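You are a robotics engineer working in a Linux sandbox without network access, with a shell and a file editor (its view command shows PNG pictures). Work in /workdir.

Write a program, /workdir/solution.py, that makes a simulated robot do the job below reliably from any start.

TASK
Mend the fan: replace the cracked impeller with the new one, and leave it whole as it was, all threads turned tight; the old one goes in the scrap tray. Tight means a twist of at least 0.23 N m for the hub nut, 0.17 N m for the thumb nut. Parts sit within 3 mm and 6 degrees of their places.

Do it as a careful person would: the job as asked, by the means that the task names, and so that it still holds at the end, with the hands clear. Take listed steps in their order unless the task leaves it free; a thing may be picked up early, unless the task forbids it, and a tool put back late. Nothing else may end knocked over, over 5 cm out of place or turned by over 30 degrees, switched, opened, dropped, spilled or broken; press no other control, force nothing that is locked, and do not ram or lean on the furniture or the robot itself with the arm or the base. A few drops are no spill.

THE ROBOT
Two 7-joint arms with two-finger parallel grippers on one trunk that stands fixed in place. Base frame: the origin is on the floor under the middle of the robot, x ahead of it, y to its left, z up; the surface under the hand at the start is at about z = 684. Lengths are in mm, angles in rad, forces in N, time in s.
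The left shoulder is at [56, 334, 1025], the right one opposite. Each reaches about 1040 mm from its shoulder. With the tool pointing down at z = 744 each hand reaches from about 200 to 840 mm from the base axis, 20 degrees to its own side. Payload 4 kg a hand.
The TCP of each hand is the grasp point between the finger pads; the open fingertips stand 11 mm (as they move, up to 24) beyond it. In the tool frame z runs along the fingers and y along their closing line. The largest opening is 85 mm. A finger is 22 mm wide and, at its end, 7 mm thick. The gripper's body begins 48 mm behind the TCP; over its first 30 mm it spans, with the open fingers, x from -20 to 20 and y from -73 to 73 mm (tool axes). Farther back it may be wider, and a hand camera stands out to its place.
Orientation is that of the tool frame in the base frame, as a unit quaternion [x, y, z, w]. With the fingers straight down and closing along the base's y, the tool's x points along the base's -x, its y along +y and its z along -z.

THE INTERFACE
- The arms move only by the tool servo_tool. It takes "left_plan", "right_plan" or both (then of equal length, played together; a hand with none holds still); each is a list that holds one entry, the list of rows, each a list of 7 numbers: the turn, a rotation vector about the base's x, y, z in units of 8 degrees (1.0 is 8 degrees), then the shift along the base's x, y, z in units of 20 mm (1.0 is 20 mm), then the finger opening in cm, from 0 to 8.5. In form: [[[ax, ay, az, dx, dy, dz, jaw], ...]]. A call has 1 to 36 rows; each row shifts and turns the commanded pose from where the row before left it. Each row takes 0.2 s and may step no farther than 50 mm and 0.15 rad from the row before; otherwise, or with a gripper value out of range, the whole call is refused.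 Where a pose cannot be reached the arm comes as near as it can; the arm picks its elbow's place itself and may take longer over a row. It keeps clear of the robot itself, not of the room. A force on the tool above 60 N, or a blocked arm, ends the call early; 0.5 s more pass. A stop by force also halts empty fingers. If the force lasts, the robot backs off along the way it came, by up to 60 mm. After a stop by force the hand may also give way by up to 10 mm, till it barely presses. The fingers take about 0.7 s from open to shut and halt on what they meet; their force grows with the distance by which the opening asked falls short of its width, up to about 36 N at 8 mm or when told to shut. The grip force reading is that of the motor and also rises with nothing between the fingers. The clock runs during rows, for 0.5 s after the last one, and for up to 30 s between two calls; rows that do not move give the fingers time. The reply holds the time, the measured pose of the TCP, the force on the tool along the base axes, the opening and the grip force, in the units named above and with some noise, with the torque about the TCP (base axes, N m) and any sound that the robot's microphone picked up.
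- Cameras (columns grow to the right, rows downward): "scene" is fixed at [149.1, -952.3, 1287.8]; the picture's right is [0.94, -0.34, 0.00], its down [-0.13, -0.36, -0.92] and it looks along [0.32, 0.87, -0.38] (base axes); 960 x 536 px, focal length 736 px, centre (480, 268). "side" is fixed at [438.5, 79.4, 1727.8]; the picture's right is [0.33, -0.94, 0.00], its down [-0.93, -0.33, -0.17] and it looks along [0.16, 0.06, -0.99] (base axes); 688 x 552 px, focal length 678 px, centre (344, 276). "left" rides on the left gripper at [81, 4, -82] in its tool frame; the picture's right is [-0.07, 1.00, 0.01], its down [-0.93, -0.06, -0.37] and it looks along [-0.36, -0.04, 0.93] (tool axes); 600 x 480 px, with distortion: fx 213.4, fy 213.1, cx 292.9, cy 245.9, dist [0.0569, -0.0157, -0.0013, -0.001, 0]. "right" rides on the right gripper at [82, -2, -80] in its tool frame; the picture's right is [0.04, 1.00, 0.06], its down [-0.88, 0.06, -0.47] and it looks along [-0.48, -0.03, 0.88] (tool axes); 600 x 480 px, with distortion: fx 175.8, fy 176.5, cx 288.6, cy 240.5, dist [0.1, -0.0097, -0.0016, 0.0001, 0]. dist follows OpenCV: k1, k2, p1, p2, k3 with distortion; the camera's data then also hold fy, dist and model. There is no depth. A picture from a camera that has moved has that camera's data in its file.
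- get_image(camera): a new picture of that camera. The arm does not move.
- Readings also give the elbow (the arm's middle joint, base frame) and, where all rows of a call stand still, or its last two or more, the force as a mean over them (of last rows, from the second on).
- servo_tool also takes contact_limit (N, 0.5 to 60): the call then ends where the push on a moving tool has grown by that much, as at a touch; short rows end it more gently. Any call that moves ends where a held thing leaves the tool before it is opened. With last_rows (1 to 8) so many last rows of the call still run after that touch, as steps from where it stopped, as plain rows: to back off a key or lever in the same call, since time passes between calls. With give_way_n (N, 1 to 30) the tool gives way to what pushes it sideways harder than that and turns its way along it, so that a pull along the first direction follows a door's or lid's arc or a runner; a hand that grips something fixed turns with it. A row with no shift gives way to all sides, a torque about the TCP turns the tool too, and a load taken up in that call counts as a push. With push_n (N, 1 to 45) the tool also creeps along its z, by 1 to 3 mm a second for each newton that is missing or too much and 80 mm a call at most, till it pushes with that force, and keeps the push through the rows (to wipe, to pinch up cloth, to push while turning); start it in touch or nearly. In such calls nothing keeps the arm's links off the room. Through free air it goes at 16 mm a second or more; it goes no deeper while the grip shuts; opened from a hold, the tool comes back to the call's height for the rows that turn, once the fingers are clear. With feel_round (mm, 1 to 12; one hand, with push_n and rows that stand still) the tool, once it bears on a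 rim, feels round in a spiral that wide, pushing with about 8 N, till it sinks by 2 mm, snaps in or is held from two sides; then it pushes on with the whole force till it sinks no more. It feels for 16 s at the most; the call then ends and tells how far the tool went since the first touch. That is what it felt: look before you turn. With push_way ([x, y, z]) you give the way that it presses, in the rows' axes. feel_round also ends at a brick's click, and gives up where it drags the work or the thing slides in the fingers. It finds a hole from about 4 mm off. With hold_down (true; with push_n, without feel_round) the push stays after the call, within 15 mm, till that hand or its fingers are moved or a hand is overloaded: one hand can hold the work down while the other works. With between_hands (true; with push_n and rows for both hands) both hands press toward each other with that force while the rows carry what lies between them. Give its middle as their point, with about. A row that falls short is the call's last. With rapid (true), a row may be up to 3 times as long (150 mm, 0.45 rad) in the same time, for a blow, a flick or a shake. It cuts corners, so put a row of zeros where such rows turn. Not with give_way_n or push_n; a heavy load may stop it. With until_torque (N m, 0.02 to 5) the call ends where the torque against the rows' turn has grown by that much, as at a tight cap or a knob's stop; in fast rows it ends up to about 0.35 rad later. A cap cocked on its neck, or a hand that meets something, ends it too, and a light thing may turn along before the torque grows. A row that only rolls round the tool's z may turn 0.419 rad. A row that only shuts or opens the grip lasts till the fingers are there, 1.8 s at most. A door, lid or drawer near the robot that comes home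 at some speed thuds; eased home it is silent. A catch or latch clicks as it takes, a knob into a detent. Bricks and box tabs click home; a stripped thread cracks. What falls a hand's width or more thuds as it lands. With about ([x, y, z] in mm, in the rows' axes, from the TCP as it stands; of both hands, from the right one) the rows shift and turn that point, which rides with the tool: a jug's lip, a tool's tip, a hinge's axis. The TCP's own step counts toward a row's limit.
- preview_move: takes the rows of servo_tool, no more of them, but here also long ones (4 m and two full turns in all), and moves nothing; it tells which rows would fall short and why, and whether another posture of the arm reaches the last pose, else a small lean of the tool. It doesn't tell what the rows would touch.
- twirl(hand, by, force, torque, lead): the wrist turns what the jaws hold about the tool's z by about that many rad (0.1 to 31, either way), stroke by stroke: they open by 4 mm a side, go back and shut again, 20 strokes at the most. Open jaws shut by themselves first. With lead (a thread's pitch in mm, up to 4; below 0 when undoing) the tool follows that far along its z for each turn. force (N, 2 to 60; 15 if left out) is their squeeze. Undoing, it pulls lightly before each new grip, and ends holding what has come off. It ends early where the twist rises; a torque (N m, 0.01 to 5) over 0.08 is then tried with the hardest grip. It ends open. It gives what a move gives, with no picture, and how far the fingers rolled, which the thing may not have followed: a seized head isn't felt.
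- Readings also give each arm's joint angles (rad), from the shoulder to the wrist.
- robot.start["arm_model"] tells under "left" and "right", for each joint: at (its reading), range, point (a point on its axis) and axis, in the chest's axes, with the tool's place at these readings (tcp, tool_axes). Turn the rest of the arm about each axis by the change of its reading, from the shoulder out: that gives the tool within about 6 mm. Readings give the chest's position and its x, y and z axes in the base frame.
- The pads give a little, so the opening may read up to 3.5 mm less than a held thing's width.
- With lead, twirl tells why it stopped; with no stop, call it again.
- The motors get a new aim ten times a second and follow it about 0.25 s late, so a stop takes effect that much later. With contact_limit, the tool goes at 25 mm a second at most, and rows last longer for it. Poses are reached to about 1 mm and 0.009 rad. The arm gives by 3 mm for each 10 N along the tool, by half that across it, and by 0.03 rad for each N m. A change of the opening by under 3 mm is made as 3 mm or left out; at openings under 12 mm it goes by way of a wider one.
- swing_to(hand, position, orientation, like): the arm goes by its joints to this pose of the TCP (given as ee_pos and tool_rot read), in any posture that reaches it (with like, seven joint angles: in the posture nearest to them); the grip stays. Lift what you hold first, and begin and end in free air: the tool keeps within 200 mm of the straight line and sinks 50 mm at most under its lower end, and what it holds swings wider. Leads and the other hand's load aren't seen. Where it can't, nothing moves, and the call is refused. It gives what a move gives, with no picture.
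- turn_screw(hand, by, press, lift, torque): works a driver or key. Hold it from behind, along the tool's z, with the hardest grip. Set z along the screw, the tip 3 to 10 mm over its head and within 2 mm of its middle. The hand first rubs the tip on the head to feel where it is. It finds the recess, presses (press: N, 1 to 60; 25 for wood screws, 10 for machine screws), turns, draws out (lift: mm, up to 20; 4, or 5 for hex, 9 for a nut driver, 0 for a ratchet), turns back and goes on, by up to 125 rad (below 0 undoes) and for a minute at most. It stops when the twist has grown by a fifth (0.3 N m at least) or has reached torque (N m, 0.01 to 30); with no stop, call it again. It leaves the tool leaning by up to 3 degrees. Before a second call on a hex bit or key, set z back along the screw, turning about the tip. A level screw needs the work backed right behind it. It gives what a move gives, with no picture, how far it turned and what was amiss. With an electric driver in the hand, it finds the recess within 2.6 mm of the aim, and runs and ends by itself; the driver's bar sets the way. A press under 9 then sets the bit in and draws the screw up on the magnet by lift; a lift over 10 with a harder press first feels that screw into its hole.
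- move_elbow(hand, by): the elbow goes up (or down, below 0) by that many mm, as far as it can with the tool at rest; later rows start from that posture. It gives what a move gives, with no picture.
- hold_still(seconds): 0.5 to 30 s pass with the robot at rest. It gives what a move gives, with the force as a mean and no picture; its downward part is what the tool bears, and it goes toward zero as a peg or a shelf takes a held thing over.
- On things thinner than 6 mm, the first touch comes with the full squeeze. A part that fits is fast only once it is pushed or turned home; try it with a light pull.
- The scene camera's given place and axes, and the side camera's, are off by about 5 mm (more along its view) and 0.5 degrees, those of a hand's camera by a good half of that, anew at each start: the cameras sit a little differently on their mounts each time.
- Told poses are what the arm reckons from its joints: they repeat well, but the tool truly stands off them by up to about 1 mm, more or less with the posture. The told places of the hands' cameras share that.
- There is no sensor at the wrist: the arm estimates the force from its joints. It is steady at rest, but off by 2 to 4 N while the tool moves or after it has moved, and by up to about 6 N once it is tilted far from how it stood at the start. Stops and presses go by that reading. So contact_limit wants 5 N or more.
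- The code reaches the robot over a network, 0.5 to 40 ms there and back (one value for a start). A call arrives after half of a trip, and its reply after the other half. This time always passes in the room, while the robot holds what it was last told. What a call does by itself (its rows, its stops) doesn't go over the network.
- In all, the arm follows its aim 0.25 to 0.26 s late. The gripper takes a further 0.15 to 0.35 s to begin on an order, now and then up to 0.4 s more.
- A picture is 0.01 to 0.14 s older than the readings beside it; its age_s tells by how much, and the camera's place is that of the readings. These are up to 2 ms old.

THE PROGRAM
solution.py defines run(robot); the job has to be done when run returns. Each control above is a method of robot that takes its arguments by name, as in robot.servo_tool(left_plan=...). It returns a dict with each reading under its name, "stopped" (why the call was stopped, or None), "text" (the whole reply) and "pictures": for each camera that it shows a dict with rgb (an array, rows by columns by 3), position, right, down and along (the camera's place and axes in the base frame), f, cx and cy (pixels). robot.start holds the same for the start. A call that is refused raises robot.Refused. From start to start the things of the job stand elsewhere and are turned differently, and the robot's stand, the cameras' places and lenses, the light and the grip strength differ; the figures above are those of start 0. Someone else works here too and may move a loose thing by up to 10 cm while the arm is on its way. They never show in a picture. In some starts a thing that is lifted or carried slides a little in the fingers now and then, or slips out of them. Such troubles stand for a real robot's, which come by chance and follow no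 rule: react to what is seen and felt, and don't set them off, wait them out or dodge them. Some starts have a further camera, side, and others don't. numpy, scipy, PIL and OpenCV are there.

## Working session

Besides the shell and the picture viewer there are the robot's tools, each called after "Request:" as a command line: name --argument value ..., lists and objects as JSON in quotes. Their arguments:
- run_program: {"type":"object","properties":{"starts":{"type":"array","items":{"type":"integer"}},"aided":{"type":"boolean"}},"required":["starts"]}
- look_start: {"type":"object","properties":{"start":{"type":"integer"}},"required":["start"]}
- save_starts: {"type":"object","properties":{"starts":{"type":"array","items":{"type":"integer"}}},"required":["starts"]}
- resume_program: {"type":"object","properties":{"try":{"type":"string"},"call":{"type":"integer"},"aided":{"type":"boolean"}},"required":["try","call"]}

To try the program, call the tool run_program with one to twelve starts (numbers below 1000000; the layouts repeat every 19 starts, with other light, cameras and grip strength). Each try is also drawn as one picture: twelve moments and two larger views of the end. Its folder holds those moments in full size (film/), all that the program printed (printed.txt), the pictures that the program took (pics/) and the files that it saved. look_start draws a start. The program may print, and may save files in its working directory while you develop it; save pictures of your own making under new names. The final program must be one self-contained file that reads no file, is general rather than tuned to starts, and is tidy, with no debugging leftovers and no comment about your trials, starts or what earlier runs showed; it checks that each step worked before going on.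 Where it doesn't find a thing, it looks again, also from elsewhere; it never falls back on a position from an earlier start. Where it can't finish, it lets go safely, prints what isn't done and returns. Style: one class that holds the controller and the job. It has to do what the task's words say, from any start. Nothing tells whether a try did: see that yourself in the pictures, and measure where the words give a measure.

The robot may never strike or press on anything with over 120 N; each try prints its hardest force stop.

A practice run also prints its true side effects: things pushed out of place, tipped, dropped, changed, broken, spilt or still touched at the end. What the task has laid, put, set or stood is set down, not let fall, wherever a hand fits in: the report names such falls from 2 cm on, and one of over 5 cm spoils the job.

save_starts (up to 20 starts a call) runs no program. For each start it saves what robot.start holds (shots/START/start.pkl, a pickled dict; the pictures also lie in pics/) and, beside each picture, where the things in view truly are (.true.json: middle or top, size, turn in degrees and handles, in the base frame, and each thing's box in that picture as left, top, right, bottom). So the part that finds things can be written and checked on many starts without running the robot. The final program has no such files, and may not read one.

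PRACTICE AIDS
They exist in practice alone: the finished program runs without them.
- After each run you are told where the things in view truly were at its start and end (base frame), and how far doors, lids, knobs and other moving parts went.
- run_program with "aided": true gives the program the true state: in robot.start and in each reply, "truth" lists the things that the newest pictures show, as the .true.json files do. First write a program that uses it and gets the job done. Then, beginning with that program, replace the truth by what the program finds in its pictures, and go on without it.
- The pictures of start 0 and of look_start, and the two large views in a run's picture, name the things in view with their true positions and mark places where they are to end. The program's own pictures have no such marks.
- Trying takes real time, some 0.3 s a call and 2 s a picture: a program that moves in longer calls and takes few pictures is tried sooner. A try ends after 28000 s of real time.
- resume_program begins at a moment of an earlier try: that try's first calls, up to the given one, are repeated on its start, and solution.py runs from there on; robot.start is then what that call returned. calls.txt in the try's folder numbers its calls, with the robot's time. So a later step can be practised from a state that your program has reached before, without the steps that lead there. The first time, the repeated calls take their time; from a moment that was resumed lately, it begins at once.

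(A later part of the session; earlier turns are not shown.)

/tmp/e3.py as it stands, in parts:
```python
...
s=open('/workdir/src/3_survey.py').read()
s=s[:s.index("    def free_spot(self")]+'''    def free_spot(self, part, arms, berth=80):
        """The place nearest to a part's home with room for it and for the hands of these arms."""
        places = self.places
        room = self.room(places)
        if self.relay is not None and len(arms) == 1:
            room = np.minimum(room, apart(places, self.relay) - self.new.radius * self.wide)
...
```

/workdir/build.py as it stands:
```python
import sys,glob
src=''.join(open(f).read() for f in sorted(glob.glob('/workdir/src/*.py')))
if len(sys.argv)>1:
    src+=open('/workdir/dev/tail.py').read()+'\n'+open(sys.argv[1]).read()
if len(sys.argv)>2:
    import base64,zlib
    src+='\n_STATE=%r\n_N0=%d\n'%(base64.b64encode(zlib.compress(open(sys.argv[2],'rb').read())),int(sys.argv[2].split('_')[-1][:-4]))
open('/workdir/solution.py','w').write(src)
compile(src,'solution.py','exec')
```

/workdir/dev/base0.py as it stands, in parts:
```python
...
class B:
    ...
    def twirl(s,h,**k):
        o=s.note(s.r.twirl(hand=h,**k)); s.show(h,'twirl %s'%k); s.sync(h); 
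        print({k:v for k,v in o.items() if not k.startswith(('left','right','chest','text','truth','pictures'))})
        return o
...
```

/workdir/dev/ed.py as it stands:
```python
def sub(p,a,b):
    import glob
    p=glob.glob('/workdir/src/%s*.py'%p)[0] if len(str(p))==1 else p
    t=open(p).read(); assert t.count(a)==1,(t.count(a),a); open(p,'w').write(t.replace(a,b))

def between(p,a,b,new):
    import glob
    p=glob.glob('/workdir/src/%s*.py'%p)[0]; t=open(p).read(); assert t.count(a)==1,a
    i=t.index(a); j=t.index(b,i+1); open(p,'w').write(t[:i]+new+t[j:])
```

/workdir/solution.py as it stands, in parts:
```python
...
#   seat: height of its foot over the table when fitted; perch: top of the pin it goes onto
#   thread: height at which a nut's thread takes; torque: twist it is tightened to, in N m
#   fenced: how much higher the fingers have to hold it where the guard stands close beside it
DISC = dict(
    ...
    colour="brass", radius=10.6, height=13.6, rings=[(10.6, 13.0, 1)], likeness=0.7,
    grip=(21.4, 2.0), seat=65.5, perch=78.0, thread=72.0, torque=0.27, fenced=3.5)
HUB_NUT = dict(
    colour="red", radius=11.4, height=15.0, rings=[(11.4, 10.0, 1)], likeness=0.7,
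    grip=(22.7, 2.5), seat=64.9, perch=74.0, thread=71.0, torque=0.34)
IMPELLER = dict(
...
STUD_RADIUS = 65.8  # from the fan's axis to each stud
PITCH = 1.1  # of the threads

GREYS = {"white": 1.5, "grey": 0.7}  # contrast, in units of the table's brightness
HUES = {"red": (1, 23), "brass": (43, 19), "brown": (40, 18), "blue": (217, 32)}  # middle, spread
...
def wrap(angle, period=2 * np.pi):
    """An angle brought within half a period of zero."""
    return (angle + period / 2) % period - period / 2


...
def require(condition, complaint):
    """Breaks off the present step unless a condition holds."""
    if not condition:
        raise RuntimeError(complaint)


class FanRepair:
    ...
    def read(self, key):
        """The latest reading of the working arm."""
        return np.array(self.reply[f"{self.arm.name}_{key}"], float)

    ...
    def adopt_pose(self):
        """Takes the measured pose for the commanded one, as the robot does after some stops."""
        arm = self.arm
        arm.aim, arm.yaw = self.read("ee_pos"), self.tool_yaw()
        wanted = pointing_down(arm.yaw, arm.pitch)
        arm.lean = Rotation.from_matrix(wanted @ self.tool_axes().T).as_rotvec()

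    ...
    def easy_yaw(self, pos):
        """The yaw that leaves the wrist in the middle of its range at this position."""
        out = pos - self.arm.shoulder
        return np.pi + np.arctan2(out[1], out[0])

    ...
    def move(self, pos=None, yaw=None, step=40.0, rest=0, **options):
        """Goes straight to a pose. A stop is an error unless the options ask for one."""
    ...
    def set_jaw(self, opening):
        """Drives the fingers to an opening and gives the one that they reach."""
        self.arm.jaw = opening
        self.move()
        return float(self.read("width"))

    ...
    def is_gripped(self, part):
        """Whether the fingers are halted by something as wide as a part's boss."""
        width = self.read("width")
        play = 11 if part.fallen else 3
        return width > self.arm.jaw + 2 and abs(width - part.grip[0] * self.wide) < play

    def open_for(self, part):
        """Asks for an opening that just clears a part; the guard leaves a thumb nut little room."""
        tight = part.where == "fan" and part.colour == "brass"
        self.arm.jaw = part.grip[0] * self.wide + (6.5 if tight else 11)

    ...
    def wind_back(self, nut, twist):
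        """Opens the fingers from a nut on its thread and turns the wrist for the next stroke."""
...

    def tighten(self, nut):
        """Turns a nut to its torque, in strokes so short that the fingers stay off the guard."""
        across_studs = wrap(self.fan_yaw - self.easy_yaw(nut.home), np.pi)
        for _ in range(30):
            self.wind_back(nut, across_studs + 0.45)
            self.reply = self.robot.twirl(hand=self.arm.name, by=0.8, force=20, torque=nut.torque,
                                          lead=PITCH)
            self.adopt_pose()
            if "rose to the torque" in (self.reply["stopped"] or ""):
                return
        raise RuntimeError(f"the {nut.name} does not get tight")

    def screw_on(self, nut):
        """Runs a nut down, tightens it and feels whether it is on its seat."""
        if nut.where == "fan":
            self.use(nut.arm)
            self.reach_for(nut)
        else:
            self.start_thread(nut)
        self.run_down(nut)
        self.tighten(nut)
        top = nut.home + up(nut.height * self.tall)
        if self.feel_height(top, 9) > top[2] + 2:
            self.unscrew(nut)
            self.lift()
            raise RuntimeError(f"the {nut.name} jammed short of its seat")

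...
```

Request:
resume_program --try "055_start226" --call 433 --aided true

```text
start 226: the program ran to its end; ended at 936 s after 19 calls; force stops 0; side effects: the hand isn't clear of fan nose; picture: runs/061_start226/film.png
truly, at the start (base frame, mm): new impeller middle [526.0, 390.0, 752.0], turned -120.0 degrees; finger guard middle [570.0, 93.0, 820.0], turned -84.0 degrees; hub nut middle [570.0, 93.0, 812.0], turned -84.0 degrees; thumb nut middle [563.0, 160.0, 812.0], turned -84.0 degrees; thumb nut middle [577.0, 26.0, 812.0], turned -84.0 degrees; front disc middle [570.0, 93.0, 826.0], turned -84.0 degrees; cracked impeller middle [571.0, 93.0, 793.0], turned -84.0 degrees; scrap tray top [600.0, -147.0, 744.0], turned -127.0 degrees; scrap tray middle [600.0, -147.0, 754.0], turned -127.0 degrees; leaflet middle [790.0, 90.0, 863.0], turned -87.0 degrees
truly, at the end (base frame, mm): new impeller middle [571.0, 92.0, 793.0], turned -135.0 degrees; finger guard middle [357.0, -52.0, 758.0], turned -111.0 degrees; hub nut middle [570.0, 93.0, 812.0], turned -61.0 degrees; thumb nut middle [564.0, 276.0, 747.0], turned 89.0 degrees; thumb nut middle [473.0, -89.0, 747.0], turned 75.0 degrees; front disc middle [400.0, 252.0, 779.0], turned -58.0 degrees; cracked impeller middle [600.0, -145.0, 755.0], turned 116.0 degrees; scrap tray top [600.0, -147.0, 744.0], turned -127.0 degrees; leaflet middle [790.0, 90.0, 863.0], turned -87.0 degrees; scrap tray middle [600.0, -147.0, 754.0], turned -127.0 degrees
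at first (-9.0, 812.0)
0.1 the twist at the wrist rose to the torque asked for (-40.0, 812.0) None
0.17 the twist at the wrist rose to the torque asked for (-44.0, 812.0) None
0.23 the twist at the wrist rose to the torque asked for (-46.0, 812.0) None
0.27 the twist at the wrist rose to the torque asked for (-62.0, 812.0) None
0.34 the twist at the wrist rose to the torque asked for (-63.0, 812.0) None
0.45 the twist at the wrist rose to the torque asked for (-61.0, 812.0) None
```

```bash
cd /workdir && python3 build.py && cmp solution.py /tmp/solution_054.py && echo restored
```

```text
restored
```

```bash
cd /workdir && cat > dev/probe_base.py <<'EOF'
import numpy as np
from scipy.spatial.transform import Rotation as R
class P:
    def __init__(s, robot):
        s.robot = robot; s.r = st = robot.start
        s.hand = min(("left", "right"), key=lambda h: st[h + "_ee_pos"][2])
        s.p0 = np.array(s.g("ee_pos")); s.q0 = R.from_quat(s.g("tool_rot")); s.w = s.g("width") / 10
        s.log = open("log.txt", "w")
    def say(s, *a):
        print(*a, file=s.log, flush=True)
    def g(s, k):
        return s.r[s.hand + "_" + k]
    def go(s, rows, **k):
        s.r = s.robot.servo_tool(**{s.hand + "_plan": [[list(map(float, x)) for x in rows]]}, **k)
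        return s.r
    def turn(s, deg, jaw, n=1, rest=0, **k):
        return s.go([[0, 0, deg / 8 / n, 0, 0, 0, jaw]] * n + [[0, 0, 0, 0, 0, 0, jaw]] * rest, **k)
    def yaw(s):
        return round(float(np.degrees((R.from_quat(s.g("tool_rot")) * s.q0.inv()).as_rotvec()[2])), 1)
    def nut(s):
        for cam in (s.hand, "scene"):
            for t in s.robot.get_image(camera=cam)["truth"]:
                if "nut" in t["name"] and np.hypot(*(np.array(t["centre"]) - s.p0)[:2]) < 10:
                    return t["yaw"]
    def back(s):
        s.turn(0, s.w)
        turn = (s.q0 * R.from_quat(s.g("tool_rot")).inv()).as_rotvec()
        shift = s.p0 - s.g("ee_pos")
        s.go([[*(np.degrees(turn) / 8 / 16), *(shift / 20 / 16), s.w]] * 16)
EOF
cat dev/probe_base.py > solution.py; cat >> solution.py <<'EOF'
def run(robot):
    p = P(robot)
    p.say("open, tiny moves", [p.turn(0.5 * (-1) ** i, p.w, rest=3) and p.g("moment")[2] for i in range(12)])
    p.say("open, 10deg moves", [p.turn(10 * (-1) ** i, p.w, n=2) and p.g("moment")[2] for i in range(12)])
    for t in (0.03, 0.06, 0.1, 0.15):
        p.say("open until", t, [(p.turn(20 * (-1) ** i, p.w, n=10, until_torque=t)["stopped"] or "-")[:12] for i in range(4)])
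    p.back()
    p.turn(0, 0, rest=3)
    out = []
    for i in range(10):
        p.r = robot.hold_still(seconds=0.5); out.append(p.g("moment")[2])
    p.say("shut, still", out, p.g("ft_force"), p.g("moment"), p.g("gripper_force"))
    p.say(p.r["text"])
    for i in range(30):
        p.turn(-3, 0)
        p.say(p.yaw(), p.nut(), p.g("moment"), p.g("ft_force"), p.g("width"), p.r.get("heard"))
EOF
```

```text
(no output)
```

Request:
resume_program --try "055_start226" --call 433 --aided true

```text
start 226: the program ran to its end; ended at 943 s after 113 calls; force stops 0; side effects: fan nose is still touched; picture: runs/062_start226/film.png
truly, at the start (base frame, mm): new impeller middle [526.0, 390.0, 752.0], turned -120.0 degrees; finger guard middle [570.0, 93.0, 820.0], turned -84.0 degrees; hub nut middle [570.0, 93.0, 812.0], turned -84.0 degrees; thumb nut middle [563.0, 160.0, 812.0], turned -84.0 degrees; thumb nut middle [577.0, 26.0, 812.0], turned -84.0 degrees; front disc middle [570.0, 93.0, 826.0], turned -84.0 degrees; cracked impeller middle [571.0, 93.0, 793.0], turned -84.0 degrees; scrap tray top [600.0, -147.0, 744.0], turned -127.0 degrees; scrap tray middle [600.0, -147.0, 754.0], turned -127.0 degrees; leaflet middle [790.0, 90.0, 863.0], turned -87.0 degrees
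truly, at the end (base frame, mm): new impeller middle [571.0, 92.0, 793.0], turned -135.0 degrees; finger guard middle [357.0, -52.0, 758.0], turned -111.0 degrees; hub nut middle [570.0, 93.0, 812.0], turned -70.0 degrees; thumb nut middle [564.0, 276.0, 747.0], turned 89.0 degrees; thumb nut middle [473.0, -89.0, 747.0], turned 75.0 degrees; front disc middle [400.0, 252.0, 779.0], turned -58.0 degrees; cracked impeller middle [600.0, -145.0, 755.0], turned 116.0 degrees; scrap tray top [600.0, -147.0, 744.0], turned -127.0 degrees; leaflet middle [790.0, 90.0, 863.0], turned -87.0 degrees; scrap tray middle [600.0, -147.0, 754.0], turned -127.0 degrees
```

```bash
cd /workdir && python3 build.py && cat $(ls -d runs/* | tail -1)/log.txt
```

```text
open, tiny moves [0.16, 0.15, 0.14, 0.14, 0.13, 0.14, 0.15, 0.14, 0.13, 0.13, 0.13, 0.14]
open, 10deg moves [0.07, -0.09, -0.06, -0.02, 0.03, -0.05, -0.01, 0.0, 0.02, 0.01, -0.07, -0.01]
open until 0.03 ['stopped in r', 'stopped in r', 'stopped in r', 'stopped in r']
open until 0.06 ['stopped in r', '-', '-', '-']
open until 0.1 ['stopped in r', '-', '-', '-']
open until 0.15 ['-', 'stopped in r', '-', '-']
shut, still [-0.04, -0.05, -0.04, -0.04, -0.04, -0.05, -0.05, -0.05, -0.04, -0.04] [-2.1, -0.6, -0.4] [-0.23, 0.06, -0.04] 61.0
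time_s: 919.5
left_ee_pos: [569.2, 93.0, 831.6]
left_tool_rot: [0.877, -0.48, -0.001, 0.002]
left_ft_force: [-2.1, -0.6, -0.4]
left_mean force: [-2.13, -0.61, -0.37]
left_moment: [-0.23, 0.06, -0.04]
left_width: 23.0
left_gripper_force: 61.0
left_joint angles: [0.635, 0.819, 0.377, 1.375, -0.326, 1.012, 0.808]
left_elbow: [311.9, 151.2, 1309.9]
right_ee_pos: [339.3, -470.8, 1039.9]
right_tool_rot: [0.973, -0.23, 0.0, -0.003]
right_ft_force: [0.7, -0.7, -0.1]
right_mean force: [0.55, -0.86, -0.06]
right_moment: [0.12, 0.14, -0.06]
right_width: 85.1
right_gripper_force: 0.0
right_joint angles: [0.979, 0.183, 1.691, 1.876, -0.195, 1.293, 0.304]
right_elbow: [117.1, -268.0, 1436.9]
chest position: [-0.0, -0.2, 1024.9]
chest axes: [[1.0, 0.0, 0.0], [0.0, 1.0, 0.0], [0.0, 0.0, 1.0]]
-2.9 -12.0 [-0.16, -0.13, 0.06] [-1.4, -0.9, 1.5] 23.0 None
-5.9 -15.0 [0.01, -0.22, 0.12] [-1.4, -1.3, 0.4] 23.0 None
-9.0 -18.0 [-0.08, -0.05, 0.01] [-0.3, -0.2, 1.3] 23.0 None
-11.9 -21.0 [0.01, -0.18, -0.05] [-1.1, -0.5, 1.3] 23.0 None
-14.7 -24.0 [-0.12, -0.19, -0.06] [-0.7, 0.1, 1.4] 23.0 None
-18.0 -27.0 [-0.11, -0.16, -0.09] [-0.7, 0.4, 1.2] 23.0 None
-20.7 -30.0 [-0.12, -0.28, 0.1] [-2.6, -0.4, 0.6] 23.0 None
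-23.8 -33.0 [0.29, -0.21, 0.07] [-1.1, -1.5, 0.4] 23.0 None
-26.8 -36.0 [0.21, -0.72, 0.2] [-1.2, -1.3, 0.9] 23.0 None
-29.7 -39.0 [0.12, -0.64, 0.1] [-3.2, -0.5, 1.4] 23.0 None
-32.4 -41.0 [0.3, -0.4, 0.43] [-2.0, -1.2, 2.2] 23.0 None
-35.4 -44.0 [-0.06, -0.38, 0.4] [-0.4, -0.7, 0.0] 23.0 None
-38.4 -47.0 [0.03, -0.48, 0.46] [-2.7, -0.6, 2.4] 23.0 None
-41.3 -50.0 [-0.13, -0.44, 0.42] [-1.0, -0.6, -0.4] 23.0 None
-44.0 -52.0 [0.05, -0.24, 0.43] [-0.9, -1.7, 0.8] 23.0 None
-47.1 -52.0 [0.0, 0.07, 0.29] [-0.8, -0.3, 2.1] 23.0 None
-50.2 -52.0 [-0.01, 0.03, 0.32] [1.8, -0.7, 0.8] 22.7 None
-53.1 -53.0 [0.03, -0.31, 0.59] [-0.2, 1.1, 1.1] 22.7 None
-55.8 -54.0 [-0.05, -0.16, 0.74] [3.4, -1.4, 0.8] 22.7 None
-58.7 -56.0 [-0.14, -0.02, 0.68] [2.8, -1.2, 1.2] 23.0 None
-61.7 -59.0 [-0.26, -0.14, 0.65] [3.6, -1.5, 1.1] 23.0 None
-64.6 -61.0 [-0.18, -0.31, 0.78] [1.9, -2.3, 0.9] 23.0 None
-67.5 -63.0 [0.02, -0.21, 0.69] [1.9, -2.3, 1.2] 23.0 None
-70.6 -65.0 [0.04, -0.08, 0.79] [1.7, -1.4, 0.4] 23.0 None
-73.5 -67.0 [-0.35, -0.28, 0.87] [2.1, 0.5, -0.3] 23.0 None
-76.5 -69.0 [-0.08, -0.49, 0.7] [2.1, -2.3, 0.5] 23.0 None
-79.2 -70.0 [-0.45, -0.71, 0.45] [1.3, -0.7, 0.3] 23.0 None
-82.7 -70.0 [0.27, -0.09, 0.67] [2.3, -3.0, 1.6] 23.0 None
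-85.8 -70.0 [-0.04, -0.08, 0.63] [1.2, -2.1, 2.1] 23.0 None
-88.9 -70.0 [-0.25, -0.11, 0.66] [2.6, -1.2, 1.8] 23.0 None
```

```bash
cd /workdir && for s in 054_start208 054_start209 054_start211 054_start212 054_start214 055_start221 055_start224 055_start227; do echo $s $(grep twirl runs/$s/calls.txt | cut -d' ' -f1); done; cat dev/probe_base.py > solution.py; cat >> solution.py <<'EOF'
def run(robot):
    p = P(robot)
    for k in range(4):
        p.turn(0, 0, rest=3)
        out = []
        for i in range(16):
            p.turn(-3, 0)
            out.append(f"{p.nut()}:{p.g('moment')[2]}" + (str(p.r.get("heard") or "")))
        p.say(*out)
        p.back()
EOF
```

```text
054_start208 368 477 555
054_start209 437 556 643
054_start211 463 574 656
054_start212 376 489 564
054_start214 377 483 557
055_start221 385 498 575
055_start224 395 492 565
055_start227 384 492 575
```

Request:
resume_program --try "055_start224" --call 491 --aided true

```text
start 224: the program ran to its end; ended at 957 s after 140 calls; force stops 0; side effects: the hand isn't clear of fan nut; picture: runs/063_start224/film.png
truly, at the start (base frame, mm): new impeller middle [627.0, -147.0, 666.0], turned 52.0 degrees; finger guard middle [589.0, 109.0, 733.0], turned -86.0 degrees; thumb nut middle [585.0, 175.0, 725.0], turned -86.0 degrees; thumb nut middle [594.0, 43.0, 725.0], turned -86.0 degrees; front disc middle [589.0, 109.0, 739.0], turned -86.0 degrees; scrap tray top [603.0, 328.0, 658.0], turned -114.0 degrees; scrap tray middle [603.0, 328.0, 667.0], turned -114.0 degrees; leaflet middle [831.0, 62.0, 771.0], turned -79.0 degrees
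truly, at the end (base frame, mm): new impeller middle [590.0, 108.0, 706.0], turned -137.0 degrees; finger guard middle [590.0, 110.0, 733.0], turned -86.0 degrees; hub nut middle [589.0, 109.0, 725.0], turned 163.0 degrees; thumb nut middle [440.0, 19.0, 661.0], turned 154.0 degrees; thumb nut middle [594.0, 43.0, 725.0], turned 137.0 degrees; front disc middle [420.0, 260.0, 692.0], turned -63.0 degrees; cracked impeller middle [602.0, 329.0, 669.0], turned -63.0 degrees; scrap tray top [603.0, 328.0, 658.0], turned -114.0 degrees; leaflet middle [831.0, 62.0, 771.0], turned -79.0 degrees; scrap tray middle [603.0, 328.0, 667.0], turned -114.0 degrees
```

Request:
resume_program --try "054_start208" --call 476 --aided true

```text
start 208: the program ran to its end; ended at 946 s after 140 calls; force stops 0; side effects: the hand isn't clear of fan nut; picture: runs/064_start208/film.png
truly, at the start (base frame, mm): new impeller middle [505.0, 27.0, 668.0], turned -177.0 degrees; finger guard middle [459.0, -130.0, 733.0], turned -97.0 degrees; thumb nut middle [467.0, -64.0, 726.0], turned -97.0 degrees; thumb nut middle [451.0, -197.0, 726.0], turned -97.0 degrees; front disc middle [459.0, -130.0, 739.0], turned -97.0 degrees; cracked impeller middle [460.0, -130.0, 707.0], turned -97.0 degrees; scrap tray top [345.0, -426.0, 661.0], turned -40.0 degrees; scrap tray middle [345.0, -426.0, 670.0], turned -40.0 degrees
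truly, at the end (base frame, mm): new impeller middle [459.0, -131.0, 707.0], turned 161.0 degrees; finger guard middle [459.0, -130.0, 733.0], turned -97.0 degrees; hub nut middle [459.0, -130.0, 725.0], turned 140.0 degrees; thumb nut middle [421.0, 60.0, 664.0], turned 129.0 degrees; thumb nut middle [451.0, -197.0, 726.0], turned 102.0 degrees; front disc middle [276.0, -112.0, 694.0], turned -78.0 degrees; cracked impeller middle [346.0, -427.0, 672.0], turned -141.0 degrees; scrap tray top [345.0, -426.0, 661.0], turned -40.0 degrees; scrap tray middle [345.0, -426.0, 670.0], turned -40.0 degrees; leaflet middle [777.0, -67.0, 774.0], turned -85.0 degrees
```

```bash
cd /workdir && python3 build.py && for d in $(ls -d runs/* | tail -2); do echo $d; cat $d/log.txt; done
```

```text
runs/063_start224
168.0:0.02 167.0:0.23 166.0:0.17 166.0:0.27 164.0:0.15 162.0:0.24 160.0:0.23 158.0:0.33 156.0:0.25 153.0:0.26 152.0:0.5 150.0:0.38 148.0:0.49 147.0:0.41 147.0:0.17 147.0:0.19
147.0:0.16 146.0:0.4 146.0:0.64 145.0:0.34 145.0:0.41 145.0:0.31 145.0:0.23 144.0:0.14 144.0:0.19 144.0:0.23 144.0:0.22 144.0:0.09 144.0:0.32 144.0:0.23 143.0:0.52 143.0:0.48
143.0:0.1 143.0:0.47 143.0:0.4 142.0:0.43 142.0:0.36 142.0:0.58 142.0:0.25 141.0:0.25 141.0:0.09 141.0:0.27 141.0:-0.01 141.0:0.24 141.0:0.24 141.0:0.4 140.0:0.47 140.0:0.41
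140.0:0.09 140.0:0.12 140.0:0.32 140.0:0.38 139.0:0.42 139.0:0.33 139.0:0.22 139.0:0.29 138.0:0.29 138.0:0.07 138.0:0.11 138.0:0.3 138.0:0.13 138.0:0.31 138.0:0.42 137.0:0.52
runs/064_start208
143.0:0.49 140.0:0.52 138.0:0.72 135.0:0.59 132.0:0.52 129.0:0.51 127.0:0.6 125.0:0.6 122.0:0.45 121.0:0.67 120.0:0.35 120.0:0.47 119.0:0.44 119.0:0.35 119.0:0.46 119.0:0.18
119.0:0.45 118.0:0.54 118.0:0.04 117.0:0.5 117.0:0.27 117.0:0.18 117.0:0.33 117.0:0.47 116.0:0.61 115.0:0.8 115.0:0.45 114.0:0.65 114.0:0.41 114.0:0.46 114.0:0.36 113.0:0.44
113.0:0.57 112.0:0.66 112.0:0.55 111.0:0.65 111.0:0.25 111.0:0.28 111.0:0.24 110.0:0.19 110.0:0.32 110.0:0.45 110.0:0.55 109.0:0.69 109.0:0.68 108.0:0.65 108.0:0.54 108.0:0.5
107.0:0.5 107.0:0.47 107.0:0.9 106.0:0.58 106.0:0.7 105.0:0.7 105.0:0.26 105.0:0.47 105.0:0.23 105.0:0.24 104.0:0.44 104.0:0.41 104.0:0.38 103.0:0.71 103.0:0.83 103.0:0.74
```

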